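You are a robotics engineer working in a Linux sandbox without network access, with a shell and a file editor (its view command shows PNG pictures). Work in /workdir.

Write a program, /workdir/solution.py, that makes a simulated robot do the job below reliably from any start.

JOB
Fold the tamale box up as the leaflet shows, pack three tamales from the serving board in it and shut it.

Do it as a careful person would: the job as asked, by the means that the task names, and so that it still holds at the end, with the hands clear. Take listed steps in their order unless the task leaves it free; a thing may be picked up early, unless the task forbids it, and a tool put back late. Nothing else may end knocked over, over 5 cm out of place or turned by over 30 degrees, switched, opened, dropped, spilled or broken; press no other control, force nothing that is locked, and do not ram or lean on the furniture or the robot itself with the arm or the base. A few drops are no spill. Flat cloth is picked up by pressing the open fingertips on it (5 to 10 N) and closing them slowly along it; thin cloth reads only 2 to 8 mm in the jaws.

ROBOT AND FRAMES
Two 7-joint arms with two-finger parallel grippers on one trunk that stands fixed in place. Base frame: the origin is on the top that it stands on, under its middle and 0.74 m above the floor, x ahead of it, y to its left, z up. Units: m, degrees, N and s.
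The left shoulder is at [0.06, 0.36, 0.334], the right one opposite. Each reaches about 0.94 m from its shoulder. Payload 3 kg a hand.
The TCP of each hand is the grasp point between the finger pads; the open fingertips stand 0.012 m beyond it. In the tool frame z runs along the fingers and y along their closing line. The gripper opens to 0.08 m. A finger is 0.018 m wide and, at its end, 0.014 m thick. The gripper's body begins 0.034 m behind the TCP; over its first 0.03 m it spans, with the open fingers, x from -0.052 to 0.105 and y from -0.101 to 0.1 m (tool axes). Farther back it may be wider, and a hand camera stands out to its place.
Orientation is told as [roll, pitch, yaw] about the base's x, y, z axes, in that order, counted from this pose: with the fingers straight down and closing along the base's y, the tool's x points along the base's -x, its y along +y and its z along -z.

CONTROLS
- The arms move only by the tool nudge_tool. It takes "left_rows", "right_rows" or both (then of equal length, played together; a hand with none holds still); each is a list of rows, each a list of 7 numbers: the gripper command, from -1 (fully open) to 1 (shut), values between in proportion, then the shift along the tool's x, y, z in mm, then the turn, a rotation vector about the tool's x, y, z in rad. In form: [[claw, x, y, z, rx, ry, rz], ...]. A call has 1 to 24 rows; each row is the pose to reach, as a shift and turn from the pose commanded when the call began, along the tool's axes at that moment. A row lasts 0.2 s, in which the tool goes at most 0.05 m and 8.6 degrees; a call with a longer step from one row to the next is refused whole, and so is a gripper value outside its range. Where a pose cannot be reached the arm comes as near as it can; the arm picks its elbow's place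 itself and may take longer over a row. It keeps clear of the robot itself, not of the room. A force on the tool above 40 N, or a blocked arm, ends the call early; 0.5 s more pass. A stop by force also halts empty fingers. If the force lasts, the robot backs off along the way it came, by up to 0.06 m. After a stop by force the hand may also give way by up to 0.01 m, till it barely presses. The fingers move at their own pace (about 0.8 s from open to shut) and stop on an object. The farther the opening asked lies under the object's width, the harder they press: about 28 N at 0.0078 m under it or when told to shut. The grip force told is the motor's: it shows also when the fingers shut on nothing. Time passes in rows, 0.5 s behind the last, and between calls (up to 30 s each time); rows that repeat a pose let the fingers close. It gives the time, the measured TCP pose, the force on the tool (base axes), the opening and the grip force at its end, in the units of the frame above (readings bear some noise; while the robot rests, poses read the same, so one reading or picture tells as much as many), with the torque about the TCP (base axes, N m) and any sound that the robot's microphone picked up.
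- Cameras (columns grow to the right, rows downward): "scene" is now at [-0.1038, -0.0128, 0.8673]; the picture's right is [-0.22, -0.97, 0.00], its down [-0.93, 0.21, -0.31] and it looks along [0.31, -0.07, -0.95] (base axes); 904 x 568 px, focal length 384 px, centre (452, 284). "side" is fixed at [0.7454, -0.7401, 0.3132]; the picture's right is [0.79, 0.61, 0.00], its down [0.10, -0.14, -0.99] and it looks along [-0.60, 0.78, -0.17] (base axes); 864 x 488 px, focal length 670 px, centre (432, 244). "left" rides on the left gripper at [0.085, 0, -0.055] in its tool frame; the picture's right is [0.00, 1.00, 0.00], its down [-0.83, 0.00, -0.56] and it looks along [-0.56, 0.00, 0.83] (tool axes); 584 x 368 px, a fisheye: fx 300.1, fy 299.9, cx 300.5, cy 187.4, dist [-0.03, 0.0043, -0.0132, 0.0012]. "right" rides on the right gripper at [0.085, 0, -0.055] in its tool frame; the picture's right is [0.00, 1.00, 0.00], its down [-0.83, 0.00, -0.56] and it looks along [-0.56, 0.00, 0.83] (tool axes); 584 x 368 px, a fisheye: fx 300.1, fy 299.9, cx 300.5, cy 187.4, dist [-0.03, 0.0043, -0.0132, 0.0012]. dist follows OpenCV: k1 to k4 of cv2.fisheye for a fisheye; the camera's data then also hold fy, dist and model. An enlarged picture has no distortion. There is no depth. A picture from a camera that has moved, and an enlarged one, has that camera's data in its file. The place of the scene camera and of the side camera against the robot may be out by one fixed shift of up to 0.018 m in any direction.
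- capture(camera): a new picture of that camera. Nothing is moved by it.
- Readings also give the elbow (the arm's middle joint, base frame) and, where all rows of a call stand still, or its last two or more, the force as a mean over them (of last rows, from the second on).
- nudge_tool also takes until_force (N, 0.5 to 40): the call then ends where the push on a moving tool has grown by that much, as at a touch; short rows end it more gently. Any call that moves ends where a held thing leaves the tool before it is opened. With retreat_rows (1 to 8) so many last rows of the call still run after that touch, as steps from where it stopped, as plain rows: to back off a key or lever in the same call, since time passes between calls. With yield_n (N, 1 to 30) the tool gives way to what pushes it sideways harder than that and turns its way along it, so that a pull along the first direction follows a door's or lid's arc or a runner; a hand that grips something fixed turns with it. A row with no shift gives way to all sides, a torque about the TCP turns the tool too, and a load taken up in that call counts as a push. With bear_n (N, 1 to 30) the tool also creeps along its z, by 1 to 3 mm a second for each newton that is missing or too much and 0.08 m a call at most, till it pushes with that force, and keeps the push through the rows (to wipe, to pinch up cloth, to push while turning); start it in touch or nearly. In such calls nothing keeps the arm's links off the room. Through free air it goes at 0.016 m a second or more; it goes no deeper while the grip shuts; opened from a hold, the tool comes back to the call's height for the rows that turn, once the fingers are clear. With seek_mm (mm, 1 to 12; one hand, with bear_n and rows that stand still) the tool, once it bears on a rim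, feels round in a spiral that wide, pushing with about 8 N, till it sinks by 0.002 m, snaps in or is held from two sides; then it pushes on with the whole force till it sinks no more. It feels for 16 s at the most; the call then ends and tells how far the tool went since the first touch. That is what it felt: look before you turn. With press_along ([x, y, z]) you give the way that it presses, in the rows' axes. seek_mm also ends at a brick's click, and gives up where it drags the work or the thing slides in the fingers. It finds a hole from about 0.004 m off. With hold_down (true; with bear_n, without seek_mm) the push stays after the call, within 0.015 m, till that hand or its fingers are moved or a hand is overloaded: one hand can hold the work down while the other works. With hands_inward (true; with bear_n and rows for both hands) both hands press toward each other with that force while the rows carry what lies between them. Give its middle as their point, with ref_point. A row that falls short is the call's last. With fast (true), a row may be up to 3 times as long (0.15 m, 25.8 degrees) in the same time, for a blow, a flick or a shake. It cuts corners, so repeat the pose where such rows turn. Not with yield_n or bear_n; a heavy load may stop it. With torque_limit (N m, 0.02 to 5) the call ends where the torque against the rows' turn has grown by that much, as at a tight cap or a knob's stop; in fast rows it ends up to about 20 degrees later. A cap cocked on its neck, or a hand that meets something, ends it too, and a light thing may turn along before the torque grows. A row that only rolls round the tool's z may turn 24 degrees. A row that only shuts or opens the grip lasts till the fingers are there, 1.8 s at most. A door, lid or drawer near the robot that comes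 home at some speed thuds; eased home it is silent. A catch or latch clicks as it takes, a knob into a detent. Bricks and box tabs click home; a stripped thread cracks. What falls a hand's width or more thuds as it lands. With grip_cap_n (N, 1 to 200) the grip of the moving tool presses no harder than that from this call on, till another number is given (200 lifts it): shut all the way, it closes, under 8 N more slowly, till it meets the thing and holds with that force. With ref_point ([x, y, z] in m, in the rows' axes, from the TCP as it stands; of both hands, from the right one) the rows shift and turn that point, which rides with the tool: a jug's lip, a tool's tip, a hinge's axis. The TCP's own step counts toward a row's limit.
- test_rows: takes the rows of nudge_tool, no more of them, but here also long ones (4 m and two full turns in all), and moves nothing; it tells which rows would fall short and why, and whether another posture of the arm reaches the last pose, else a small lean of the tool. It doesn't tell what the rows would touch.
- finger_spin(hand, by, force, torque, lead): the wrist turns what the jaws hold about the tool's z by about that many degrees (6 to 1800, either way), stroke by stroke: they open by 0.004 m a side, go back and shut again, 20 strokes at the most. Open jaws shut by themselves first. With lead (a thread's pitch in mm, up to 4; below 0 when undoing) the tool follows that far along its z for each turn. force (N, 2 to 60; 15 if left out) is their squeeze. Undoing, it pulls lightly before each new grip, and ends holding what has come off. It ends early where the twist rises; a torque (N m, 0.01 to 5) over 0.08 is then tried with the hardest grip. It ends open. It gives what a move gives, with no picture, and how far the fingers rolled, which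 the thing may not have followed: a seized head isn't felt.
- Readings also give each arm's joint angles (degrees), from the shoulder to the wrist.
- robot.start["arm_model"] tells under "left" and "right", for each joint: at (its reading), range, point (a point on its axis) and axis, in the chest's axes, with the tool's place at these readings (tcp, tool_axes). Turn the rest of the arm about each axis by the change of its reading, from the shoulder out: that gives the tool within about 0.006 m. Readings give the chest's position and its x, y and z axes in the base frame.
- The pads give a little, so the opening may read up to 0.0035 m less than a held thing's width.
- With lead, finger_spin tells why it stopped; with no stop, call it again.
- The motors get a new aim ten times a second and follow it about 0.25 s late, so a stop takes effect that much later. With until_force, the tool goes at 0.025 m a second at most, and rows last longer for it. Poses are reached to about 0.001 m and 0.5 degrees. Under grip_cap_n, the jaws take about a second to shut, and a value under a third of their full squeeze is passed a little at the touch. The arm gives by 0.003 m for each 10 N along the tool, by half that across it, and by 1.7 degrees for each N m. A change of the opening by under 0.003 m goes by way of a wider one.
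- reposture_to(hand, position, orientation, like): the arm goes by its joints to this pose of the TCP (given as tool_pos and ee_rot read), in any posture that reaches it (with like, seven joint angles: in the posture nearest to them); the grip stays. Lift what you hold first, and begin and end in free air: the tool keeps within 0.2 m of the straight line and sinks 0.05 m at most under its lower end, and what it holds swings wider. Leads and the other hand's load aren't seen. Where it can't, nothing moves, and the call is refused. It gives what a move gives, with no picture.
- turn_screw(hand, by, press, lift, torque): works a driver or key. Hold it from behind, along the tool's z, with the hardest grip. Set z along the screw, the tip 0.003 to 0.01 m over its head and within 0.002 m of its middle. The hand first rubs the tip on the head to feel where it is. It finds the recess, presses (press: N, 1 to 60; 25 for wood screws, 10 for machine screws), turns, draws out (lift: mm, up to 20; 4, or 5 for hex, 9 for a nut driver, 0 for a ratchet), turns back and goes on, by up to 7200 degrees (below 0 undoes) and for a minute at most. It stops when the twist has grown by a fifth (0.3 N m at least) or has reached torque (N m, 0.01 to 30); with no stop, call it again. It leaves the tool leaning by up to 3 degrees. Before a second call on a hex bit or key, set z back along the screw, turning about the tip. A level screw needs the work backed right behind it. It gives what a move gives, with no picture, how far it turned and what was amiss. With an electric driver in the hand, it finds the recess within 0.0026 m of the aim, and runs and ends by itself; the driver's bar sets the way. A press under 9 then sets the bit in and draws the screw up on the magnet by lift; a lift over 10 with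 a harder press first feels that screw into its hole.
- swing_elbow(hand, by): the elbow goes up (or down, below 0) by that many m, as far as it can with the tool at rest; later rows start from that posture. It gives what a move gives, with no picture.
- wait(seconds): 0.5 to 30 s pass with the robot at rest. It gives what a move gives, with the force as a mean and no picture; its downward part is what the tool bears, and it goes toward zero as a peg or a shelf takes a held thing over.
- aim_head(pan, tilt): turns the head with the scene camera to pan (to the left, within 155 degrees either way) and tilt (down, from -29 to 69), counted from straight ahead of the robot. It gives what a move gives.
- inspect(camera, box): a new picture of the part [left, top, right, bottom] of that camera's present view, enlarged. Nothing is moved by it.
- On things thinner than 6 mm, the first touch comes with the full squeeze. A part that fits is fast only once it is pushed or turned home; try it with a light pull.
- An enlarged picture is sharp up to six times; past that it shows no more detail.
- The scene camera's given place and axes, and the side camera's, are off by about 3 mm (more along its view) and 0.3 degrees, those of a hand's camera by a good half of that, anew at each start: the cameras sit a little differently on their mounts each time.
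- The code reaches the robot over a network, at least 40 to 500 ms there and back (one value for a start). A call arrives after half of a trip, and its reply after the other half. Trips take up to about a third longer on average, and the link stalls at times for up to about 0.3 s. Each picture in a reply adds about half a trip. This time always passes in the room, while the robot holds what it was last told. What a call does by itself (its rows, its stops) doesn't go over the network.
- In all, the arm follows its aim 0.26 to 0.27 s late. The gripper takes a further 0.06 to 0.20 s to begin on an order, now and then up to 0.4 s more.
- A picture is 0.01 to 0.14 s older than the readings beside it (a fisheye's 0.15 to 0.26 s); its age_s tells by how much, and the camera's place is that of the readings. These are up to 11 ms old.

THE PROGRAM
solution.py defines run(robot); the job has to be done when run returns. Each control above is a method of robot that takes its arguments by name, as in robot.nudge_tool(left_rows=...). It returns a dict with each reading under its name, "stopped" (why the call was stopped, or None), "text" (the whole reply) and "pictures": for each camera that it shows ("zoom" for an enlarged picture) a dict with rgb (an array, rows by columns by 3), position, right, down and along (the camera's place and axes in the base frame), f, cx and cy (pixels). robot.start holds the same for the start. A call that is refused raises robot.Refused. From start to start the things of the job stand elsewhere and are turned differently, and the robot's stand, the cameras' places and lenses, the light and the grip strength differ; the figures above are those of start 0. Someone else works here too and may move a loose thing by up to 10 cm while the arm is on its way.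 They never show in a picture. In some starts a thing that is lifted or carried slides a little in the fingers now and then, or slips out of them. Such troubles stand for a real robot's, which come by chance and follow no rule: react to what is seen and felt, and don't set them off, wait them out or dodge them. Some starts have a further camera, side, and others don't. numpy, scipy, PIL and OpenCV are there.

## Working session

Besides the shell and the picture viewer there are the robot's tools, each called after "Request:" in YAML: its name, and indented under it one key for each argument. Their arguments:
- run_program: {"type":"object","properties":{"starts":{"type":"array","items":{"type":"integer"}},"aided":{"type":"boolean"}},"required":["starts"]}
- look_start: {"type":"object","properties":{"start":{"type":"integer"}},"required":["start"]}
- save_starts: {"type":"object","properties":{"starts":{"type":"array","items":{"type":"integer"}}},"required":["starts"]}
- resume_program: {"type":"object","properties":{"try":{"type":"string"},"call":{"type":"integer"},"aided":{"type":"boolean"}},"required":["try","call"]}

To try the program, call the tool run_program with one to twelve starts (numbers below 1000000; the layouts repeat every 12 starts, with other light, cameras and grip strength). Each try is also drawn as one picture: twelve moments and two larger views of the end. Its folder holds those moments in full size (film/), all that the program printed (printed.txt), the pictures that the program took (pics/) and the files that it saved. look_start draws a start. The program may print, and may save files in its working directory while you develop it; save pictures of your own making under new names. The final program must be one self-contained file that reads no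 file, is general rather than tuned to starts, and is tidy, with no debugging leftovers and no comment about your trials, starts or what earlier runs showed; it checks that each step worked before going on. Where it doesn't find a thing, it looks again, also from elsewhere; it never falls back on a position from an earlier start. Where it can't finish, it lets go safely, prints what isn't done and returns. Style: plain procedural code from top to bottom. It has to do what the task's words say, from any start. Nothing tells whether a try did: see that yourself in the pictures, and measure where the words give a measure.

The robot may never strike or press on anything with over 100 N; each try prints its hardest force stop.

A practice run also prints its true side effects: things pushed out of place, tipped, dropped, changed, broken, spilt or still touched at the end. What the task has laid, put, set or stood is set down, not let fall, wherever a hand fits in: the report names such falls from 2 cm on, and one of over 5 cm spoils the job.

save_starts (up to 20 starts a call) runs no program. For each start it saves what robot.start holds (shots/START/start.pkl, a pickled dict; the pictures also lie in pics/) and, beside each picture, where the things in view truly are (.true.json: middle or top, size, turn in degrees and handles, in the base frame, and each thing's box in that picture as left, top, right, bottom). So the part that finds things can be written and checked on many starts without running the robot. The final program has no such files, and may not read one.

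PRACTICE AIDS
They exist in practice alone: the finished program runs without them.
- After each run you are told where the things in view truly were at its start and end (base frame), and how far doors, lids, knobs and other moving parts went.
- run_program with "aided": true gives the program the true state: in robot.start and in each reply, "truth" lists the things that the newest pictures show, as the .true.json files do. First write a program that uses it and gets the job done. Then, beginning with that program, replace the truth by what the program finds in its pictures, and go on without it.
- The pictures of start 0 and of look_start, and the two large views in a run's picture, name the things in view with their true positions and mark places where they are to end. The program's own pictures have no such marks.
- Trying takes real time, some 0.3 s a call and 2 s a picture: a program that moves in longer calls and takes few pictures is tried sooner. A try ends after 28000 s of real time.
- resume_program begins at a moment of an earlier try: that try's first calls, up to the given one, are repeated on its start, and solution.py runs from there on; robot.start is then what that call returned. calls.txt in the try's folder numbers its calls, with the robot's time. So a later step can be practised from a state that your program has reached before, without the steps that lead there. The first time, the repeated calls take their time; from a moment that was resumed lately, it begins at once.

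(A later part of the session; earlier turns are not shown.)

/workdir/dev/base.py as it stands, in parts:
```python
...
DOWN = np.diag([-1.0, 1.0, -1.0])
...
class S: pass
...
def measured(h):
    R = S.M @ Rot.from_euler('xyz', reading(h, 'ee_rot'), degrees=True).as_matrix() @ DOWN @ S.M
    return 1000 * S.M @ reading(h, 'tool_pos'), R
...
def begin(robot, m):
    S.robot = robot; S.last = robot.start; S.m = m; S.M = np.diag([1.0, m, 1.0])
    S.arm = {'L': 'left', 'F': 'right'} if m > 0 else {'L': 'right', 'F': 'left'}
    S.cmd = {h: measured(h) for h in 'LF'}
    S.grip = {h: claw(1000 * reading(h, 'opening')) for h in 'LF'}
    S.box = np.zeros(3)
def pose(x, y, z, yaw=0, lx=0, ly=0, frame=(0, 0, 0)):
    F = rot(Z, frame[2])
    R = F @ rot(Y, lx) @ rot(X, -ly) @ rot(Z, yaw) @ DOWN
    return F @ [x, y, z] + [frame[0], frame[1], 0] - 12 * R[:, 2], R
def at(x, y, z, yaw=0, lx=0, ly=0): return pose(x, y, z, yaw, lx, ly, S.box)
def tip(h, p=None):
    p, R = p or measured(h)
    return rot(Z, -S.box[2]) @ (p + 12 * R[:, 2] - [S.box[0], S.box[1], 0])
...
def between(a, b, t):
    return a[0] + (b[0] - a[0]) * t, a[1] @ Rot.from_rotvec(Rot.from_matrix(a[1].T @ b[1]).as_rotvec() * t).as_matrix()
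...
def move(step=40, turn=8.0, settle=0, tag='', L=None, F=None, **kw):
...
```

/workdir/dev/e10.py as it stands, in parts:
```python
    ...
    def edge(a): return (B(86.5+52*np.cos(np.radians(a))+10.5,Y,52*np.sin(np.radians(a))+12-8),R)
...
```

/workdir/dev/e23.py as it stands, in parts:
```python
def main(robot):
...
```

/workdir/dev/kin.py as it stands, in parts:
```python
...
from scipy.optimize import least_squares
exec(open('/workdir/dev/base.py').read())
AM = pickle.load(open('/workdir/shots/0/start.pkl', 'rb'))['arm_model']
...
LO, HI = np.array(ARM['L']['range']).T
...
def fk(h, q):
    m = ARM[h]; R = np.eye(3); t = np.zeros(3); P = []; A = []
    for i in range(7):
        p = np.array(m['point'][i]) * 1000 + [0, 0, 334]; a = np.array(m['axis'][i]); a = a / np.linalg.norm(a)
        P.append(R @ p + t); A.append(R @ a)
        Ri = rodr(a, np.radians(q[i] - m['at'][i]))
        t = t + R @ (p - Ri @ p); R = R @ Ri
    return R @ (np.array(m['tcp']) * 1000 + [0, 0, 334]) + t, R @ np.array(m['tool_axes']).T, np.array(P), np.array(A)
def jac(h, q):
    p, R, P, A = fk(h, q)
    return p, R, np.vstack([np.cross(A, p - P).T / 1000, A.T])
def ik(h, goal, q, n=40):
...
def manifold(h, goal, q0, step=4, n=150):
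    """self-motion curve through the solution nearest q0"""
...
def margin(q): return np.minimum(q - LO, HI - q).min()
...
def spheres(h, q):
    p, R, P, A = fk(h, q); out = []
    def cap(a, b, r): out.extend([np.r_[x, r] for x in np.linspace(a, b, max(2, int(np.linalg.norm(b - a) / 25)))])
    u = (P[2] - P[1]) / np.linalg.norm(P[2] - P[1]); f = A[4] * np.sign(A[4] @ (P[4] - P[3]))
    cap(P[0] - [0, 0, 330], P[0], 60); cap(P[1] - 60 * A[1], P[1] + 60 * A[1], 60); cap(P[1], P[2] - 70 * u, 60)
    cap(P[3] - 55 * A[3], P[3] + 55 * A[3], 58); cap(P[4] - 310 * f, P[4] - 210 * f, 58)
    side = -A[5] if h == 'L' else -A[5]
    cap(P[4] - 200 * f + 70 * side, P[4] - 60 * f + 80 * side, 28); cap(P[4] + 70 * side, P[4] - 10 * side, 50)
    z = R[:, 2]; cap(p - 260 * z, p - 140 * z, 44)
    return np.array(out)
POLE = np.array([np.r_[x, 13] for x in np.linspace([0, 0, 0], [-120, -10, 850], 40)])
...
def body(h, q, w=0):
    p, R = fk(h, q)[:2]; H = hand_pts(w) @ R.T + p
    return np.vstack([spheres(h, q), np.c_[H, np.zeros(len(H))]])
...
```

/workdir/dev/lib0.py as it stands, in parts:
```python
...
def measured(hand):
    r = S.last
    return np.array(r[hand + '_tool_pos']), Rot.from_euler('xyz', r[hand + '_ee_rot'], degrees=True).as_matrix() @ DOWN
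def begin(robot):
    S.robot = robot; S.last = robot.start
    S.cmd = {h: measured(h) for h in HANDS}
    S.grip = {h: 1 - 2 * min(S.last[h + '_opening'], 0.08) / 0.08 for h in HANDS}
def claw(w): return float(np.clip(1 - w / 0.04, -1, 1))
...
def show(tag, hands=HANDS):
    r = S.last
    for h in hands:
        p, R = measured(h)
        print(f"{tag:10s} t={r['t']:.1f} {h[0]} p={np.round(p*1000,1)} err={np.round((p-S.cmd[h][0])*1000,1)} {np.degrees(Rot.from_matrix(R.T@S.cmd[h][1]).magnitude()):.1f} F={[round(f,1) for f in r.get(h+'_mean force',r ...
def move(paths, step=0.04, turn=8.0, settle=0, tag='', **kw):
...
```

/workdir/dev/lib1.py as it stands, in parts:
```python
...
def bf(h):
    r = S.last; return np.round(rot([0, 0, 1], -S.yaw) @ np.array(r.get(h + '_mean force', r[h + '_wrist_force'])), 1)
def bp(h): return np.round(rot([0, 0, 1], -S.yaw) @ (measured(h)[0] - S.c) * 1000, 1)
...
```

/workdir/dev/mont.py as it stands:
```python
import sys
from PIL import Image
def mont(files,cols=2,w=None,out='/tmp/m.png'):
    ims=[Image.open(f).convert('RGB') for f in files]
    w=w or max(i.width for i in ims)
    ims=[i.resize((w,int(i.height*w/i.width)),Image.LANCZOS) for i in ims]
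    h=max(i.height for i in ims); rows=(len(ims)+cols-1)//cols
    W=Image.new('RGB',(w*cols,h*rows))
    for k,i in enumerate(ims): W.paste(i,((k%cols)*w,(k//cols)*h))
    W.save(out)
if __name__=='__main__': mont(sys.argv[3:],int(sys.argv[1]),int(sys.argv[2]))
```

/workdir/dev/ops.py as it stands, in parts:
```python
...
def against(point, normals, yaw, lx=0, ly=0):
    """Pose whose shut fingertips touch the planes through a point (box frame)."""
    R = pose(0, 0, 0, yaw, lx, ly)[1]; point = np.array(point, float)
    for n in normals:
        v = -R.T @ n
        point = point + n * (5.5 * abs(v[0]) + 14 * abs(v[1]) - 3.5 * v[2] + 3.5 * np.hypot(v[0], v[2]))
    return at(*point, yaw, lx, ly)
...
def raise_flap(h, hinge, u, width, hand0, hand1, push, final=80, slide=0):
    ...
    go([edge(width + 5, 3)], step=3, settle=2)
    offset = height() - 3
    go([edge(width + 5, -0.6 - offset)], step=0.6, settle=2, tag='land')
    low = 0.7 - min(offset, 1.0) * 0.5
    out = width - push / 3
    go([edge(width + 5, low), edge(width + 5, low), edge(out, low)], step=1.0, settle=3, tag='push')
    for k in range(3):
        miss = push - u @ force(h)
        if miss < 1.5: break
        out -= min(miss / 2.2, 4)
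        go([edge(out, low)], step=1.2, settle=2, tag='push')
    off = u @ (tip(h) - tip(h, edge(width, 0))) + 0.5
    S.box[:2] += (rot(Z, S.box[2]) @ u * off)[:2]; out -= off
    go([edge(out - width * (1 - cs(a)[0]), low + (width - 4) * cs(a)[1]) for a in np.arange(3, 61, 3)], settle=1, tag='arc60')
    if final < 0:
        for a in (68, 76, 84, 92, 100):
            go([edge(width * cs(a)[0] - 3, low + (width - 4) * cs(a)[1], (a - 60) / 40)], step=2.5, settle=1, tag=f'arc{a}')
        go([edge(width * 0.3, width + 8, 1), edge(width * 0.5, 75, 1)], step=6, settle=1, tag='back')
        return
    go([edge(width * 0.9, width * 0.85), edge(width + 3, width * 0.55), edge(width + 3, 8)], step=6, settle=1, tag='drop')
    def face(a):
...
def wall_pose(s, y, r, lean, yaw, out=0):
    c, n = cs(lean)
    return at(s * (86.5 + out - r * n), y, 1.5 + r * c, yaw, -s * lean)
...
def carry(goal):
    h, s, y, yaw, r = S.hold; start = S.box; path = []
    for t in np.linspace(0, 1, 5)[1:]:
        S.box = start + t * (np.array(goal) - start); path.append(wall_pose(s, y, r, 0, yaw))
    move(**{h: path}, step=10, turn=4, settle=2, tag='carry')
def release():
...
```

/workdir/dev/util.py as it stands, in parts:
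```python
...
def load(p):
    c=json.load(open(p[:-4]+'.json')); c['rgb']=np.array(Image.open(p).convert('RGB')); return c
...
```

```bash
cd /workdir; cat > /tmp/a.py <<'EOF'
import pickle, numpy as np
np.set_printoptions(precision=3,suppress=True,linewidth=150)
for s in (0,7):
    st=pickle.load(open(f'shots/{s}/start.pkl','rb')); AM=st['arm_model']
    for k in ('left','right'):
        m=AM[k]; print(s,k,m['at'],m['range'][5:]); print(np.c_[m['point'],m['axis']])
EOF
python3 /tmp/a.py; python3 dev/mont.py 2 800 runs/037_start7/film/0[36]_*.png runs/037_start7/film/11_*.png runs/037_start7/pics/*20_side.png; ls runs/037_start7/film runs/037_start7/pics
```

```text
0 left [23.04, 14.96, 5.95, 106.76, -1.8, 58.37, 29.73] [[-33.0, 179.0], [-209.0, 119.0]]
[[ 0.06   0.36   0.     0.     0.    -1.   ]
 [ 0.06   0.36   0.     0.391  0.92   0.   ]
 [ 0.135  0.328  0.305 -0.238  0.101 -0.966]
 [ 0.205  0.289  0.284  0.481  0.876 -0.027]
 [ 0.527  0.108  0.153 -0.739  0.422  0.524]
 [ 0.527  0.108  0.153  0.496  0.868  0.   ]
 [ 0.604  0.064  0.046  0.     0.     1.   ]]
0 right [-3.95, -12.28, 0.9, 143.13, 0.25, 49.16, -3.22] [[-33.0, 179.0], [-209.0, 119.0]]
[[ 0.06  -0.36   0.     0.     0.     1.   ]
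 [ 0.06  -0.36   0.     0.069  0.998  0.   ]
 [-0.007 -0.355  0.309 -0.212  0.015  0.977]
 [ 0.073 -0.36   0.326  0.054  0.999 -0.003]
 [ 0.417 -0.379  0.138  0.755 -0.043 -0.654]
 [ 0.417 -0.379  0.138  0.057  0.998  0.   ]
 [ 0.505 -0.384  0.031 -0.     0.    -1.   ]]
7 left [1.94, -18.21, 4.53, 147.43, 1.82, 50.75, 5.11] [[-33.0, 179.0], [-209.0, 119.0]]
[[ 0.06   0.36   0.     0.     0.    -1.   ]
 [ 0.06   0.36   0.     0.034  0.999  0.   ]
 [-0.039  0.363  0.3    0.312 -0.011 -0.95 ]
 [ 0.039  0.354  0.326  0.109  0.994  0.025]
 [ 0.387  0.321  0.147 -0.771  0.069  0.633]
 [ 0.387  0.321  0.147  0.089  0.996  0.   ]
 [ 0.475  0.313  0.04   0.     0.     1.   ]]
7 right [25.11, 8.71, 4.27, 111.68, -0.74, 59.64, 29.68] [[-33.0, 179.0], [-209.0, 119.0]]
[[ 0.06  -0.36   0.     0.     0.     1.   ]
 [ 0.06  -0.36   0.    -0.424  0.905  0.   ]
 [ 0.103 -0.34   0.312  0.137  0.064  0.989]
 [ 0.174 -0.3    0.3   -0.49   0.872  0.011]
 [ 0.499 -0.116  0.177  0.75   0.428 -0.505]
 [ 0.499 -0.116  0.177 -0.495  0.869  0.   ]
 [ 0.575 -0.072  0.07   0.     0.    -1.   ]]
runs/037_start7/film:
00_0s.png
01_6s.png
02_6s.png
03_11s.png
04_11s.png
05_17s.png
06_17s.png
07_24s.png
08_24s.png
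09_30s.png
10_30s.png
11_30s.png

runs/037_start7/pics:
000_left.json
000_left.png
000_right.json
000_right.png
000_scene.json
000_scene.png
000_side.json
000_side.png
020_side.json
020_side.png
```

View /tmp/m.png

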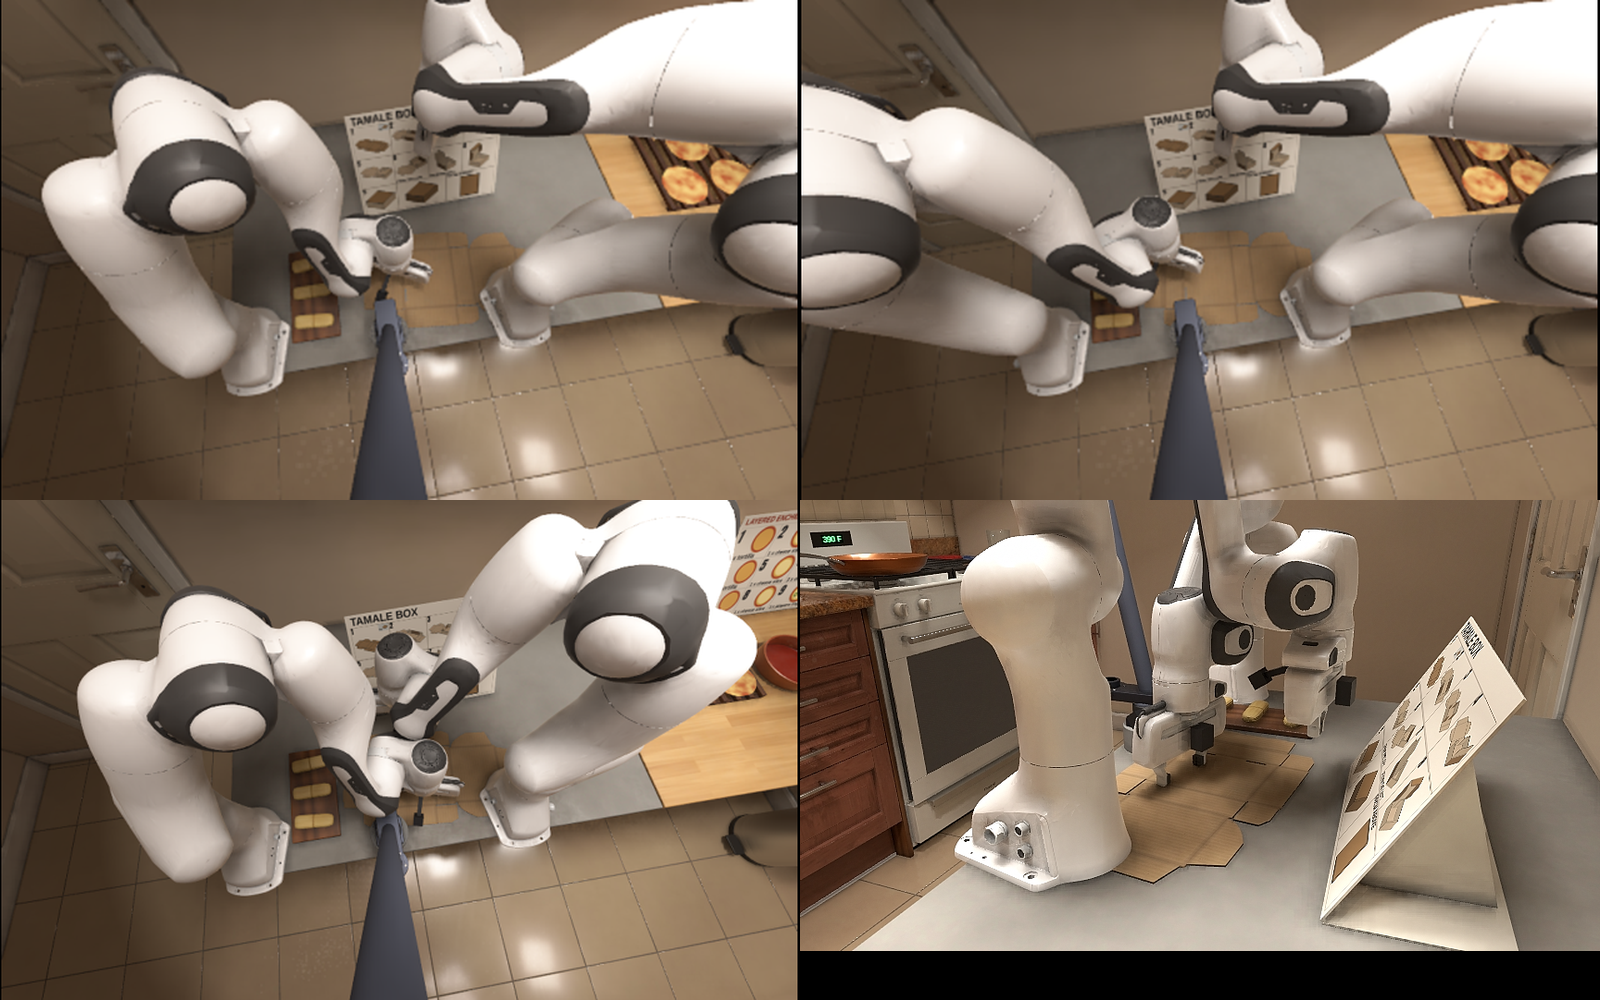

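```bash
cd /workdir; sed -i "s/side = -A\[5\] if h == 'L' else -A\[5\]/side = -A[5] if h == 'L' else A[5]/" dev/kin.py; cat > /tmp/a.py <<'EOF'
import sys; sys.path.insert(0,'/workdir/dev')
from kin import *
def rep(qL,qF,name):
    a=body('L',qL); b=body('F',qF,80)
    D=np.linalg.norm(a[:,None,:3]-b[None,:,:3],axis=2)-a[:,None,3]-b[None,:,3]
    i,j=np.unravel_index(D.argmin(),D.shape)
    print(name,'d=%.0f'%D.min(),np.round(a[i]),np.round(b[j]),'tipL',np.round(fk('L',qL)[0]),'W',np.round(fk('L',qL)[2][4]),'tipF',np.round(fk('F',qF)[0]),np.round(fk('F',qF)[2][4]))
rep([15,4,32,157,-8,18,62],[55,29,22,139,-40,16,97],'036')
rep([10,3,37,159,-7,18,60],[54,29,23,138,-40,17,98],'037')
rep([152,-55,-116,151,-93,47,25],[54,31,28,129,-34,26,30],'033 short')
rep([-24,31,65,148,-25,34,69],[54,29,23,138,-40,17,98],'033 back')
EOF
python3 /tmp/a.py; grep -h "_joint\| q \[" runs/037_start7/printed.txt
```

```text
036 d=12 [212.  94. 310.  50.] [110. 100. 281.  44.] tipL [326.  59. 106.] W [269. 135. 311.] tipF [111. 107.  21.] [145.  21. 226.]
037 d=1 [205. 101. 308.  50.] [113. 106. 285.  44.] tipL [317.  71. 103.] W [262. 143. 309.] tipF [115. 114.  26.] [147.  27. 230.]
033 short d=27 [256.  58. 237.  44.] [139.  85. 256.  50.] tipL [255.  56.  17.] W [294. 137. 223.] tipF [102. 169.  50.] [130.  82. 256.]
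033 back d=30 [217.  30. 179.   0.] [157.  31. 230.  50.] tipL [296.  37.  81.] W [325. 125. 286.] tipF [115. 114.  26.] [147.  27. 230.]
    L q [10, 3, 37, 159, -7, 18, 60] elbow [136, 296, 644]
    F q [54, 29, 23, 138, -40, 17, 98] elbow [161, -160, 570]
```

```bash
cd /workdir; cat > /tmp/a.py <<'EOF'
import sys; sys.path.insert(0,'/workdir/dev')
from kin import *
for q in ([54,29,23,138,-40,17,98],[54,31,28,129,-34,26,30]):
    b=body('F',q); D=np.linalg.norm(b[:,None,:3]-POLE[None,:,:3],axis=2)-b[:,None,3]-13; i,j=np.unravel_index(D.argmin(),D.shape); print(round(D.min()),np.round(b[i]),np.round(POLE[j]))
for x,y,yaw in ((135,0,0),(75,100,0),(85,0,180),(140,0,90),(55,100,90),(30,140,90),(20,160,90),(-10,180,90),(76,60,0),(56,60,0),(76,115,90),(56,160,90),(34,160,90)):
    best=[]
    for q in manifold('F',pose(x,y,1,yaw),[54,29,23,138,-40,17,98-yaw])[::3]:
        if margin(q)>0:
            b=body('F',q); D=np.linalg.norm(b[:,None,:3]-POLE[None,:,:3],axis=2)-b[:,None,3]-13; i,j=np.unravel_index(D.argmin(),D.shape)
            best.append((round(D.min()),np.round(q).astype(int).tolist(),np.round(b[i]).tolist(),round(fk('F',q)[2][3][2])))
    print(x,y,yaw,max(best),'| top',max(best,key=lambda v:v[3])[:2])
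EOF
python3 /tmp/a.py
```

```text
51 [ 83.  -0. 229.  50.] [-31.  -3. 218.  13.]
54 [ 64.  59. 255.  50.] [-34.  -3. 240.  13.]
135 0 0 (28, [80, 20, 0, 158, 6, 2, 74], [29.0, -0.0, 80.0, 0.0], 602) | top (28, [80, 20, 0, 158, 6, 2, 74])
75 100 0 (15, [64, 29, 18, 140, -35, 15, 114], [47.0, -9.0, 220.0, 50.0], 573) | top (-28, [91, 27, -2, 142, 4, 12, 85])
85 0 180 (29, [84, 20, 0, 159, -7, 1, -88], [33.0, -5.0, 57.0, 0.0], 603) | top (11, [89, 20, -1, 159, 11, 1, -102])
140 0 90 (33, [78, 20, 0, 158, 0, 2, -13], [40.0, -0.0, 47.0, 0.0], 602) | top (33, [78, 20, 0, 158, 0, 2, -13])
55 100 90 (40, [35, 41, 46, 136, -67, 30, 47], [43.0, -0.0, 71.0, 0.0], 535) | top (-42, [93, 27, -2, 142, 4, 11, -3])
30 140 90 (33, [23, 67, 65, 127, -85, 57, 53], [59.0, 31.0, 220.0, 50.0], 424) | top (-27, [99, 30, -4, 134, 8, 16, -2])
20 160 90 (33, [22, 77, 69, 123, -90, 66, 53], [48.0, 51.0, 220.0, 50.0], 377) | top (-19, [95, 32, 0, 130, 1, 18, 4])
-10 180 90 (49, [163, 70, -65, 119, 83, 59, -39], [-58.0, 106.0, 220.0, 50.0], 407) | top (-17, [100, 34, -2, 126, 4, 21, 5])
76 60 0 (33, [64, 26, 16, 147, -38, 11, 116], [53.0, -50.0, 220.0, 50.0], 585) | top (-27, [89, 24, -1, 149, 3, 7, 86])
56 60 0 (11, [73, 25, 12, 148, -31, 9, 114], [27.0, -49.0, 220.0, 50.0], 587) | top (-35, [92, 24, -1, 149, 3, 7, 89])
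76 115 90 (62, [18, 59, 61, 132, -82, 49, 49], [64.0, 15.0, 71.0, 0.0], 462) | top (-13, [97, 28, -6, 139, 13, 14, -11])
56 160 90 (56, [20, 72, 67, 124, -87, 61, 49], [77.0, 49.0, 220.0, 50.0], 402) | top (-1, [95, 32, -4, 131, 6, 18, -4])
34 160 90 (42, [22, 74, 68, 123, -88, 63, 52], [60.0, 50.0, 220.0, 50.0], 389) | top (-13, [95, 32, -2, 130, 3, 18, 0])
```

```bash
cd /workdir; cat > /tmp/a.py <<'EOF'
import sys; sys.path.insert(0,'/workdir/dev')
from kin import *
def follow(h,q,poses):
    cur=fk(h,q)[:2]
    for p in poses:
        for t in np.linspace(0,1,25)[1:]: q=ik(h,between(cur,p,t),q)
        cur=p; print(h,np.round(p[0]),np.round(q).astype(int),np.round(fk(h,q)[2][3]))
    return q
q=np.array([25.11, 8.71, 4.27, 111.68, -0.74, 59.64, 29.68]); p,R=fk('L',q)[:2]
S.box=np.array([152,77,6.])
follow('L',q,[(np.r_[p[:2],330],R),pose(390,170,300,-60),pose(320,60,200,0),at(156,-25,100,0)])
follow('L',q,[(np.r_[p[:2],330],R),pose(430,170,330,-60)])
q=np.array([1.94, -18.21, 4.53, 147.43, 1.82, 50.75, 5.11]); p,R=fk('F',q)[:2]
follow('F',q,[(np.r_[p[:2],330],R),pose(250,-40,160,70)])
follow('F',q,[(np.r_[p[:2],330],R),pose(380,-170,200,45),pose(220,-20,150,30),pose(170,40,75,30),pose(170,40,3,30),pose(200,-88,3,30),pose(200,-88,75,30),at(-45,30,60,10),at(-45,30,3,10)])
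EOF
python3 /tmp/a.py
```

```text
L [575.  72. 330.] [ 25   7   4 109  -1  63  30] [168. 303. 637.]
L [390. 170. 312.] [ 30 -28   0 150   0  58 -30] [ -7. 398. 651.]
L [320.  60. 212.] [ 27 -16  24 155  10  40  42] [ 33. 337. 659.]
L [310.  68. 112.] [ 23   0  26 159   0  21  56] [115. 297. 650.]
L [575.  72. 330.] [ 25   7   4 109  -1  63  30] [168. 303. 637.]
L [430. 170. 342.] [ 27 -23   0 141   0  62 -33] [ 16. 383. 657.]
F [ 475. -313.  330.] [  2 -23   4 142   2  60   5] [  15. -355.  657.]
F [250. -40. 172.] [ 37 -14  25 161  11  33 -18] [  37. -334.  659.]
F [ 475. -313.  330.] [  2 -23   4 142   2  60   5] [  15. -355.  657.]
F [ 380. -170.  212.] [ 20 -20  12 159   6  40 -19] [  26. -355.  659.]
F [220. -20. 162.] [ 32 -13  36 160  14  31  25] [  31. -321.  657.]
F [170.  40.  87.] [ 35  11  36 153 -20  19  59] [ 137. -248.  631.]
F [170.  40.  15.] [ 49  25  17 148 -41  11  75] [ 175. -189.  587.]
F [200. -88.  15.] [ 55  19  -6 163 -60  -2  79] [ 169. -219.  607.]
F [200. -88.  87.] [ 22  -5  46 172  17  12  21] [  66. -293.  654.]
F [104. 102.  72.] [ 44  21  35 142 -32  23  92] [ 154. -202.  604.]
F [104. 102.  15.] [ 53  30  25 138 -43  18 100] [ 168. -160.  569.]
```

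```bash
cd /workdir; cat > dev/mock.py <<'EOF'
"""kinematic stand-in: python3 dev/mock.py eN [foot] ; prints clearances per tagged move (canonical frame, m=+1)"""
import sys; sys.path.insert(0, '/workdir/dev')
from kin import *
HAND = np.array([[0, y, -57, 23] for y in np.linspace(-77, 77, 9)] + [[0, y, -82, 28] for y in np.linspace(-72, 72, 7)] + [[-36, 0, -60, 17], [90, 0, -62, 16], [65, 0, -72, 9], [40, 0, -82, 12], [-30, -30, -125, 28]], float)
def parts(h, q, w=0):
    p, R, P, A = fk(h, q); out = {}
    def cap(n, a, b, r): out[n] = np.array([np.r_[x, r] for x in np.linspace(a, b, max(2, int(np.linalg.norm(b - a) / 22)))])
    u = (P[2] - P[1]) / np.linalg.norm(P[2] - P[1]); f = A[4] * np.sign(A[4] @ (P[4] - P[3])); side = -A[5] if h == 'L' else A[5]
    cap('col', P[0] - [0, 0, 300], P[0], 62); cap('l2', P[1] - 60 * A[1], P[1] + 60 * A[1], 60); cap('l3', P[1], P[2] - 70 * u, 60)
    cap('elb', P[3] - 55 * A[3], P[3] + 55 * A[3], 58); cap('fore', P[4] - 310 * f, P[4] - 210 * f, 58)
    cap('strip', P[4] - 200 * f + 70 * side, P[4] - 60 * f + 80 * side, 28); cap('wrist', P[4] + 70 * side, P[4] - 10 * side, 50)
    z = R[:, 2]; cap('l7', p - 260 * z, p - 140 * z, 44)
    H = np.vstack([HAND[:-1], [[0, s * (w / 2 + 7), zz, 9] for s in (1, -1) for zz in (3, -12, -26)]])
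    out['hand'] = np.c_[H[:, :3] @ R.T + p, H[:, 3]]
    return out
def flat(d, keys=None):
    keys = keys or list(d); return np.vstack([d[k] for k in keys]), sum(([k] * len(d[k]) for k in keys), [])
def near(a, b):
    D = np.linalg.norm(a[0][:, None, :3] - b[0][None, :, :3], axis=2) - a[0][:, None, 3] - b[0][None, :, 3]
    i, j = np.unravel_index(D.argmin(), D.shape); return D[i, j], a[1][i] + '/' + b[1][j]
POLES = (np.vstack([np.c_[np.linspace([0, 0, 0], [-104, s * 20, 867], 45), np.full(45, 13)] for s in (1, -1)]), [''] * 90)
def clear(q, w, foot, hands='LF'):
    d = {h: parts(h, q[h], w[h]) for h in 'LF'}; a = {h: flat(d[h]) for h in 'LF'}
    out = {'arms': near(a['L'], a['F'])}
    for h in hands:
        out[h + 'pole'] = near(a[h], POLES)
        out[h + 'self'] = near(flat(d[h], ['strip', 'wrist', 'l7', 'hand']), flat(d[h], ['col', 'l2', 'l3']))
        b = a[h][0]; zc = np.clip((b[:, 2] + 0.5 * (b[:, 0] - foot)) / 1.25, 0, 265)
        e = np.linalg.norm(b[:, :3] - np.c_[foot + 0.5 * zc, np.clip(b[:, 1], -40, 420), zc], axis=1) * np.where((b[:, 0] > foot + 0.5 * b[:, 2]) & (b[:, 2] < 265) & (b[:, 1] > -40), -1, 1) - b[:, 3]
        out[h + 'leaf'] = (e.min(), a[h][1][e.argmin()])
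        m = np.minimum(q[h] - LO, HI - q[h]); out[h + 'lim'] = (m.min(), f'j{m.argmin() + 1}')
    return out
LIMIT = {'arms': 45, 'pole': 40, 'self': 35, 'leaf': 12, 'lim': 6}
class Mock:
    class Refused(Exception): pass
    def __init__(s, foot=350):
        s.q = {'L': np.array([25.11, 8.71, 4.27, 111.68, -0.74, 59.64, 29.68]), 'F': np.array([1.94, -18.21, 4.53, 147.43, 1.82, 50.75, 5.11])}
        s.w = {'L': 80, 'F': 80}; s.t = 0; s.foot = foot; s.worst = {}; s.start = s.read()
    def read(s):
        r = {'t': s.t, 'stopped': None, 'text': '', 'truth': []}
        for h, n in (('L', 'left'), ('F', 'right')):
            p, R, P, A = fk(h, s.q[h])
            r.update({n + '_tool_pos': p / 1000, n + '_ee_rot': Rot.from_matrix(R @ DOWN).as_euler('xyz', degrees=True), n + '_opening': s.w[h] / 1000,
                      n + '_wrist_force': np.zeros(3), n + '_joint angles': s.q[h], n + '_elbow': P[3] / 1000})
        return r
    def note(s, hands):
        for k, v in clear(s.q, s.w, s.foot, hands).items():
            if k not in s.worst or v[0] < s.worst[k][0]: s.worst[k] = v
    def nudge_tool(s, left_rows=None, right_rows=None, **kw):
        rows = {h: r for h, r in (('L', left_rows), ('F', right_rows)) if r}; base = {h: fk(h, s.q[h])[:2] for h in rows}; last = None
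        for i in range(len(next(iter(rows.values())))):
            for h in rows:
                r = rows[h][i]; p, R = base[h]; goal = (p + R @ r[1:4], R @ Rot.from_rotvec(r[4:]).as_matrix()); cur = fk(h, s.q[h])[:2]
                n = 1 + int(np.linalg.norm(goal[0] - cur[0]) / 15)
                for t in np.linspace(0, 1, n + 1)[1:]:
                    q = ik(h, between(cur, goal, t), s.q[h])
                    if q is None: s.worst[h + 'lim'] = (-99, 'ik')
                    else: s.q[h] = q
                s.w[h] = (1 - r[0]) * 40
            s.t += 0.2
            qq = np.r_[s.q['L'], s.q['F']]
            if last is None or np.abs(qq - last).max() > 1.5: s.note(list(rows)); last = qq
        s.note(list(rows)); s.t += 0.9
        return s.read()
    def wait(s, seconds): s.t += seconds + 0.5; return s.read()
    def capture(s, camera): return s.read()
    def swing_elbow(s, hand, by):
        h = 'L' if hand == 'left' else 'F'; goal = fk(h, s.q[h])[:2]; z = lambda q: fk(h, q)[2][3][2]; want = z(s.q[h]) + 1000 * by
        for k in range(150):
            v = np.linalg.svd(jac(h, s.q[h])[2])[2][-1]; best = min((ik(h, goal, s.q[h] + 2 * g * v) for g in (1, -1)), key=lambda q: abs(z(q) - want))
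            if abs(z(best) - want) >= abs(z(s.q[h]) - want): break
            s.q[h] = best; s.note([h])
        s.t += 3; return s.read()
    def reposture_to(s, hand, position, orientation, like):
        h = 'L' if hand == 'left' else 'F'; goal = (1000 * np.array(position), Rot.from_euler('xyz', orientation, degrees=True).as_matrix() @ DOWN)
        q1 = min(manifold(h, goal, like, 3, 30), key=lambda q: np.linalg.norm(q - like)); q0 = s.q[h]
        for t in np.linspace(0, 1, 20): s.q[h] = q0 + t * (q1 - q0); s.note([h])
        s.t += 4; return s.read()
    def report(s):
        bad = [f"{k}={v[0]:.0f}({v[1]})" for k, v in s.worst.items() if v[0] < LIMIT.get(k, LIMIT.get(k[1:]))]
        s.worst = {}; return ' '.join(bad)
if __name__ == '__main__':
    exec(open('/workdir/dev/ops.py').read()); exec(open(f'/workdir/dev/{sys.argv[1]}.py').read())
    def show(tag, hands):
        bad = S.robot.report()
        if bad or (tag and len(sys.argv) > 3): print(f"{tag:8s} t={S.last['t']:.0f}", *[f"{h}{np.round(measured(h)[0]).astype(int).tolist()} q{np.round(S.robot.q[h]).astype(int).tolist()}".replace(', ', ',') for h in hands], '!!' * bool(bad), bad)
    def aided_begin(robot): begin(robot, 1); S.box = np.array([139, 133, 6.0]); S.mock = True; S.foot = robot.foot
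    def locate(): pass
    def posture(h): pass
    def snap(*a): pass
    def slide(goal, spots): S.box = S.box + (goal - S.box) / 1.15
    main(Mock(float(sys.argv[2]) if len(sys.argv) > 2 else 350))
EOF
python3 - <<'EOF'
s=open('/workdir/dev/ops.py').read()
s=s.replace("""    move(**{h: path}, step=10, turn=4, settle=2, tag='carry')""","""    move(**{h: path}, step=10, turn=4, settle=2, tag='carry')""")
s=s.replace("if miss < 1.5: break","if miss < 1.5 or hasattr(S, 'mock'): break")
s=s.replace("    off = u @ (tip(h) - tip(h, edge(width, 0))) + 0.5\n","    off = 0 if hasattr(S, 'mock') else u @ (tip(h) - tip(h, edge(width, 0))) + 0.5\n")
open('/workdir/dev/ops.py','w').write(s)
EOF
time python3 dev/mock.py e23 370 v
```

```text
hold t=14 F=[-45.0 30.0 -9.0] e=[0.0 -0.0 -0.0] f=[0.0 0.0 0.0] q3,4=20,139  | 
come t=17 L=[156.0 -25.0 100.0] e=[0.0 0.0 0.0] f=[0.0 0.0 0.0] q3,4=26,157  | 
land t=24 L=[152.5 -25.0 -0.6] e=[0.0 0.0 -0.0] f=[0.0 0.0 0.0] q3,4=6,152  | 
push t=28 L=[142.8 -25.0 0.7] e=[0.0 0.0 -0.0] f=[0.0 0.0 0.0] q3,4=6,153  | 
arc60 t=33 L=[116.8 -24.9 42.3] e=[0.0 0.1 -0.0] f=[0.0 0.0 0.0] q3,4=17,159  | 
arc68 t=35 L=[111.7 -24.9 45.6] e=[0.0 0.1 -0.0] f=[0.0 0.0 0.0] q3,4=28,159  | 
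arc76 t=36 L=[104.6 -24.9 48.1] e=[0.0 0.1 -0.0] f=[0.0 0.0 0.0] q3,4=36,158  | 
arc84 t=38 L=[97.1 -24.9 49.6] e=[0.0 0.1 -0.0] f=[0.0 0.0 0.0] q3,4=41,158  | 
arc92 t=40 L=[89.5 -24.9 50.3] e=[0.0 0.1 -0.0] f=[0.0 0.0 0.0] q3,4=45,157  | 
arc100 t=41 L=[82.0 -24.9 50.0] e=[0.0 0.1 -0.0] f=[0.0 0.0 0.0] q3,4=47,156  | 
back t=45 L=[119.9 -24.9 77.1] e=[-0.0 0.1 -0.0] f=[0.0 0.0 0.0] q3,4=48,152  | 
   swing 54.30000000000007 None
pinch t=65 L=[86.5 -44.9 17.5] e=[-0.0 0.1 -0.0] f=[0.0 0.0 0.0] q3,4=-1,157  | 
   opening 0.0
lean t=68 L=[78.9 -44.9 15.6] e=[-0.0 0.1 -0.0] f=[0.0 0.0 0.0] q3,4=-50,160  | 
upright t=70 L=[86.5 -44.9 17.5] e=[-0.0 0.1 -0.0] f=[0.0 0.0 0.0] q3,4=0,158  | 
carry t=72 L=[86.5 -44.9 17.5] e=[-0.0 0.1 -0.0] f=[0.0 0.0 0.0] q3,4=1,155  | 
release t=76 L=[96.5 -44.9 71.5] e=[-0.0 0.1 -0.0] f=[0.0 0.0 0.0] q3,4=4,156  | 
wait t=82 F=[-150.0 -45.0 40.0] e=[0.0 -0.0 -0.0] f=[0.0 0.0 0.0] q3,4=36,147  | 
hold t=89 L=[62.0 0.1 -9.0] e=[-0.0 0.1 -0.0] f=[0.0 0.0 0.0] q3,4=-2,161  | 
land t=95 F=[-152.5 -45.1 -0.6] e=[0.0 -0.1 -0.0] f=[0.0 0.0 0.0] q3,4=27,143  | 
push t=99 F=[-142.8 -45.1 0.7] e=[0.0 -0.1 -0.0] f=[0.0 0.0 0.0] q3,4=27,143  | 
arc60 t=104 F=[-116.8 -45.1 42.3] e=[0.0 -0.1 -0.0] f=[0.0 0.0 0.0] q3,4=37,147  | 
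arc68 t=106 F=[-111.8 -45.1 45.5] e=[0.0 -0.1 -0.0] f=[0.0 0.0 0.0] q3,4=35,146  | 
arc76 t=108 F=[-104.7 -45.1 47.9] e=[0.0 -0.1 -0.0] f=[0.0 0.0 0.0] q3,4=32,146  | 
arc84 t=110 F=[-97.3 -45.1 49.3] e=[0.0 -0.1 -0.0] f=[0.0 0.0 0.0] q3,4=30,146  | 
arc92 t=111 F=[-89.8 -45.1 49.9] e=[0.0 -0.1 -0.0] f=[0.0 0.0 0.0] q3,4=29,145  | 
arc100 t=113 F=[-82.4 -45.1 49.5] e=[0.0 -0.1 -0.0] f=[0.0 0.0 0.0] q3,4=27,145  | 
back t=116 F=[-120.4 -45.1 76.5] e=[0.0 -0.1 -0.1] f=[0.0 0.0 0.0] q3,4=33,147  | 
real	0m4.639s
user	0m3.934s
sys	0m0.347s
```

```bash
cd /workdir; sed -i "s|    exec(open('/workdir/dev/ops.py').read()); exec|    exec(open('/workdir/dev/base.py').read()); exec(open('/workdir/dev/ops.py').read()); exec|" dev/mock.py; python3 dev/mock.py e23 370
```

```text
         t=10 F[107,95,24] q[53,28,24,141,-39,17,97] !! Fpole=31(wrist/)
come     t=17 L[313,61,112] q[23,1,27,158,-2,21,57] !! arms=1(wrist/fore)
         t=19 L[309,61,24] q[34,20,10,154,-28,7,77] !! arms=8(wrist/l7)
         t=21 L[309,61,15] q[36,22,8,153,-29,6,78] !! arms=17(wrist/l7)
land     t=24 L[309,61,11] q[37,23,7,153,-30,5,79] !! arms=19(wrist/l7)
push     t=28 L[300,60,13] q[38,22,6,154,-30,5,80] !! arms=12(wrist/l7)
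arc60    t=33 L[274,57,54] q[32,12,18,159,-22,10,77] !! arms=-19(wrist/l7)
arc68    t=35 L[270,57,58] q[22,12,28,159,-11,13,66] !! arms=-21(wrist/l7)
arc76    t=36 L[263,56,60] q[15,12,36,159,-2,16,59] !! arms=-20(wrist/l7)
arc84    t=38 L[257,56,61] q[10,13,42,158,5,19,52] !! arms=-12(wrist/l7)
arc92    t=40 L[250,55,62] q[6,14,45,157,10,22,48] !! arms=-2(wrist/l7)
arc100   t=41 L[243,54,61] q[3,15,48,156,13,25,45] !! arms=5(hand/wrist)
back     t=45 L[281,58,88] q[-1,11,48,153,15,33,40] !! arms=5(hand/wrist)
         t=46 L[320,60,212] q[2,-22,49,154,24,43,31] !! arms=-18(wrist/fore)
         t=48 F[107,95,83] q[44,18,36,144,-27,23,88] !! arms=-8(wrist/fore) Fpole=31(wrist/)
         t=51 F[380,-170,212] q[14,-20,18,159,9,41,-21] !! arms=-22(wrist/l7) Fpole=38(hand/)
   swing 54.30000000000007 None
   opening 0.0
lean     t=68 L[233,33,26] q[134,37,-50,161,6,-4,0] !! Lpole=6(fore/)
carry    t=72 L[314,65,29] q[47,18,2,155,-4,6,-37] !! Lleaf=-4(hand)
         t=75 L[324,65,29] q[45,19,2,154,-4,7,-39] !! Lleaf=-12(hand)
release  t=76 L[324,65,83] q[43,7,4,157,-2,16,-40] !! Lleaf=-6(hand)
wait     t=82 F[78,65,52] q[42,22,37,147,-43,19,119] !! arms=9(wrist/l7) Fpole=33(hand/) Flim=0(j7)
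         t=85 L[290,110,24] q[43,16,0,163,-15,1,59] !! arms=26(wrist/l7)
         t=88 L[290,110,8] q[45,20,-2,162,-15,-2,59] !! arms=42(wrist/l7)
hold     t=89 L[290,110,3] q[46,21,-2,162,-15,-3,59] !! arms=42(wrist/l7)
         t=91 F[76,65,24] q[48,27,30,145,-51,17,125] !! arms=43(wrist/l7) Fpole=34(hand/) Flim=-6(j7)
         t=93 F[76,65,15] q[50,29,28,144,-53,16,127] !! arms=44(wrist/l7) Fpole=34(hand/) Flim=-8(j7)
land     t=95 F[76,65,11] q[51,29,27,144,-54,16,127] !! arms=44(wrist/l7) Fpole=34(hand/) Flim=-8(j7)
push     t=99 F[85,65,13] q[49,29,27,144,-53,16,126] !! arms=37(wrist/l7) Fpole=34(hand/) Flim=-8(j7)
arc60    t=104 F[111,65,54] q[38,22,37,147,-42,20,114] !! arms=19(wrist/l7) Fpole=34(hand/) Flim=-6(j7)
arc68    t=106 F[116,65,57] q[41,21,35,147,-45,21,117] !! arms=20(wrist/l7) Flim=2(j7)
arc76    t=108 F[122,65,60] q[43,20,33,147,-48,22,120] !! arms=21(wrist/l7) Flim=-1(j7)
arc84    t=110 F[129,65,61] q[45,19,31,146,-52,23,124] !! arms=19(wrist/hand) Flim=-5(j7)
arc92    t=111 F[136,65,62] q[47,18,29,146,-56,25,127] !! arms=18(wrist/hand) Flim=-8(j7)
arc100   t=113 F[143,65,61] q[49,18,27,145,-60,27,131] !! arms=17(wrist/hand) Flim=-12(j7)
back     t=116 F[104,65,88] q[50,13,33,148,-50,29,128] !! arms=19(wrist/hand) Fpole=31(wrist/) Flim=-12(j7)
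```

```bash
cd /workdir; cat > dev/opt.py <<'EOF'
"""search of two-arm set-ups: make(v) gives {hand: [poses]}; sL, sF are swings (degrees of self-motion) from the highest elbow"""
import sys; sys.path.insert(0, '/workdir/dev')
from mock import *
exec(open('/workdir/dev/base.py').read()); exec(open('/workdir/dev/ops.py').read())
def wrist_ik(h, goal, phi):
    """posture with the wrist at phi degrees (outward positive) round the tool axis from the shoulder's side"""
    sd = 1 if h == 'L' else -1; p, R = goal; Sh = np.array([60, sd * 360, 334.]); z = R[:, 2]; O = p - 210.4 * z
    d = Sh - O; d -= z * (d @ z); d /= np.linalg.norm(d); d = Rot.from_rotvec(z * np.radians(sd * phi)).apply(d)
    az = np.degrees(np.arctan2(360 - sd * p[1], p[0] - 60)); yaw = np.degrees(np.arctan2(-R[1, 0], -R[0, 0]))
    return O + 88 * d, az, yaw
def posture_at(h, goal, s):
    sd = 1 if h == 'L' else -1; p, R = goal
    az = np.degrees(np.arctan2(360 - sd * p[1], p[0] - 60)); yaw = np.degrees(np.arctan2(-R[1, 0], -R[0, 0]))
    if h == 'L' and yaw > 70: yaw -= 360
    if h == 'F' and yaw < -70: yaw += 360
    q = ik(h, goal, [az, 15, 0, 150, 0, 15, az + sd * yaw], 80)
    if q is None: return None
    prev = None
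    for k in range(int(abs(s) / 10)):
        p, R, P, A = fk(h, q); v = np.linalg.svd(jac(h, q)[2])[2][-1]
        v = v * (np.sign(v[6] - v[4]) * np.sign(s) if prev is None else np.sign(v @ prev)); prev = v
        q = ik(h, goal, q + 10 * v)
        if q is None: return None
    return q
def score(paths, s, foot, w, show=False):
    q = {h: posture_at(h, paths[h][0], s[h]) for h in 'LF'}; worst = {}; q0 = dict(q)
    if q['L'] is None or q['F'] is None: return -999
    for i in range(max(map(len, paths.values()))):
        for h in 'LF':
            if 0 < i < len(paths[h]):
                for t in (0.33, 0.67, 1):
                    q[h] = ik(h, between(paths[h][i - 1], paths[h][i], t), q[h])
                    if q[h] is None: return -999
        for k, v in clear(q, w, foot).items():
            if k not in worst or v[0] < worst[k][0]: worst[k] = v
    m = np.array([(v[0] - LIMIT.get(k, LIMIT.get(k[1:]))) * (2 if 'leaf' in k or 'lim' in k else 1) for k, v in worst.items()])
    if show: print('   ', {h: np.round(q0[h]).astype(int).tolist() for h in 'LF'}, ' '.join(f"{k}={v[0]:.0f}({v[1]})" for k, v in worst.items() if v[0] < 15 + LIMIT.get(k, LIMIT.get(k[1:]))))
    return -6 * np.log(np.exp(-m / 6).sum())
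def search(make, bounds, foot, w, n=700, seed=0, cost=None):
    rng = np.random.default_rng(seed); names = list(bounds); lo, hi = np.array([bounds[k] for k in names], float).T
    def f(x, show=False):
        v = dict(zip(names, x)); r = score(make(v), {'L': v.get('sL', 0), 'F': v.get('sF', 0)}, foot, w, show)
        return r - (cost(v) if cost else 0)
    pop = sorted(((f(x), i, x) for i, x in enumerate(lo + (hi - lo) * rng.random((n // 5, len(lo))))), reverse=True)[:8]
    for k in range(n * 4 // 5):
        a, b, c = (pop[i][2] for i in rng.integers(0, len(pop), 3))
        x = np.clip(pop[0][2] * 0.5 + a * 0.5 + 0.7 * (b - c) + (hi - lo) * rng.normal(0, 0.1 * (1 - k / n), len(lo)) * (rng.random(len(lo)) < 0.5), lo, hi)
        pop = sorted(pop + [(f(x), n + k, x)], reverse=True)[:8]
    print(f'foot {foot} score {pop[0][0]:.0f}', {k: int(round(v)) for k, v in zip(names, pop[0][2])}); f(pop[0][2], True)
def arc(s, y, yaw, l0, l1):
    return [against(np.array([s * (86.5 + out), y, z]), [s * X, Z], yaw, s * (l0 + (l1 - l0) * t)) for out, z, t in ((57, 1, 0), (24, 42, 0.55), (-4, 49, 1))]
EOF
cat > /tmp/a.py <<'EOF'
import sys; sys.path.insert(0,'/workdir/dev')
from opt import *
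which=sys.argv[1]
for foot in (315,350):
    def far(v):
        S.box=np.array([v['cx'],v['cy'],0]); return {'L':arc(1,v['py'],0,0,v['lam']),'F':[at(v['hx'],v['py']+v['dy'],3,v['hyaw'],v['hl'])]}
    def nearop(v):
        S.box=np.array([v['cx'],v['cy'],v['psi']]); return {'F':arc(-1,v['py'],0,v['l0'],v['l1']),'L':[wall_pose(1,np.clip(v['py']+v['dy'],-55,55),16,v['hl'],-90)]}
    def nearpress(v):
        S.box=np.array([v['cx'],v['cy'],v['psi']]); return {'F':arc(-1,v['py'],0,v['l0'],v['l1']),'L':[at(v['hx'],v['py']+v['dy'],3,0,v['hl'])]}
    if which=='far': search(far,dict(cx=(110,foot-170),cy=(66,130),py=(-55,55),lam=(0,30),hx=(-120,0),dy=(-35,35),hyaw=(0,40),hl=(-15,15),sL=(0,140),sF=(0,100)),foot,{'L':0,'F':80})
    else:
        search(nearop,dict(cx=(140,foot-130),cy=(66,150),psi=(-10,15),py=(-55,55),l0=(-15,0),l1=(-10,25),dy=(-25,25),hl=(-25,25),sL=(0,140),sF=(0,100)),foot,{'L':0,'F':0})
        search(nearpress,dict(cx=(140,foot-130),cy=(66,150),psi=(-10,15),py=(-55,55),l0=(-15,0),l1=(-10,25),hx=(30,65),dy=(-35,35),hl=(0,12),sL=(0,140),sF=(0,100)),foot,{'L':80,'F':0})
EOF
export OMP_NUM_THREADS=1; (time python3 /tmp/a.py far > /tmp/o1 2>&1 &) ; time python3 /tmp/a.py near; cat /tmp/o1
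```

```text
foot 315 score -19 {'cx': 180, 'cy': 149, 'psi': 14, 'py': 46, 'l0': -15, 'l1': 7, 'dy': -25, 'hl': 5, 'sL': 109, 'sF': 100}
    {'L': [89, 26, -58, 169, -71, -20, 29], 'F': [35, 51, 49, 126, -47, 33, 103]} arms=32(col/hand) Lself=27(strip/l2) Lleaf=8(hand) Llim=5(j4) Fpole=33(wrist/) Flim=3(j7)
foot 315 score -11 {'cx': 185, 'cy': 150, 'psi': 15, 'py': 33, 'l0': -15, 'l1': 7, 'hx': 65, 'dy': -35, 'hl': 11, 'sL': 135, 'sF': 100}
    {'L': [-21, 26, 40, 164, -68, 12, 100], 'F': [34, 50, 49, 128, -46, 32, 102]} arms=39(hand/hand) Llim=10(j4) Fpole=35(wrist/) Flim=5(j7)
foot 350 score -10 {'cx': 205, 'cy': 138, 'psi': 15, 'py': 2, 'l0': -15, 'l1': 9, 'dy': 25, 'hl': 2, 'sL': 140, 'sF': 97}
    {'L': [11, 15, 10, 164, -84, 3, 29], 'F': [33, 42, 45, 137, -39, 25, 94]} arms=39(hand/hand) Lleaf=13(hand) Llim=10(j4) Fpole=40(wrist/) Flim=6(j7)
foot 350 score -4 {'cx': 220, 'cy': 149, 'psi': 15, 'py': 2, 'l0': -15, 'l1': 10, 'hx': 65, 'dy': -35, 'hl': 12, 'sL': 112, 'sF': 85}
    {'L': [-21, 30, 44, 158, -53, 17, 89], 'F': [35, 40, 42, 135, -33, 25, 88]} arms=44(hand/hand) Lleaf=22(hand) Llim=16(j4) Fpole=45(wrist/) Flim=11(j7)
foot 315 score -6 {'cx': 128, 'cy': 105, 'py': 44, 'lam': 30, 'hx': -47, 'dy': -35, 'hyaw': 28, 'hl': -3, 'sL': 140, 'sF': 100}
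    {'L': [1, 22, 24, 158, -84, 9, 107], 'F': [41, 37, 40, 134, -63, 29, 105]} arms=50(hand/l7) Lleaf=14(hand) Llim=7(j4) Fpole=41(hand/) Flim=14(j7)
foot 350 score 1 {'cx': 158, 'cy': 129, 'py': 15, 'lam': 30, 'hx': -44, 'dy': -30, 'hyaw': 27, 'hl': -9, 'sL': 114, 'sF': 81}
    {'L': [4, 22, 21, 156, -73, 8, 96], 'F': [53, 32, 27, 134, -59, 26, 105]} arms=54(hand/hand) Lleaf=19(hand) Llim=11(j4) Fpole=49(wrist/) Flim=14(j7)
real	1m29.030s
user	1m27.452s
sys	0m0.301s

real	3m1.602s
user	2m58.830s
sys	0m0.322s
```

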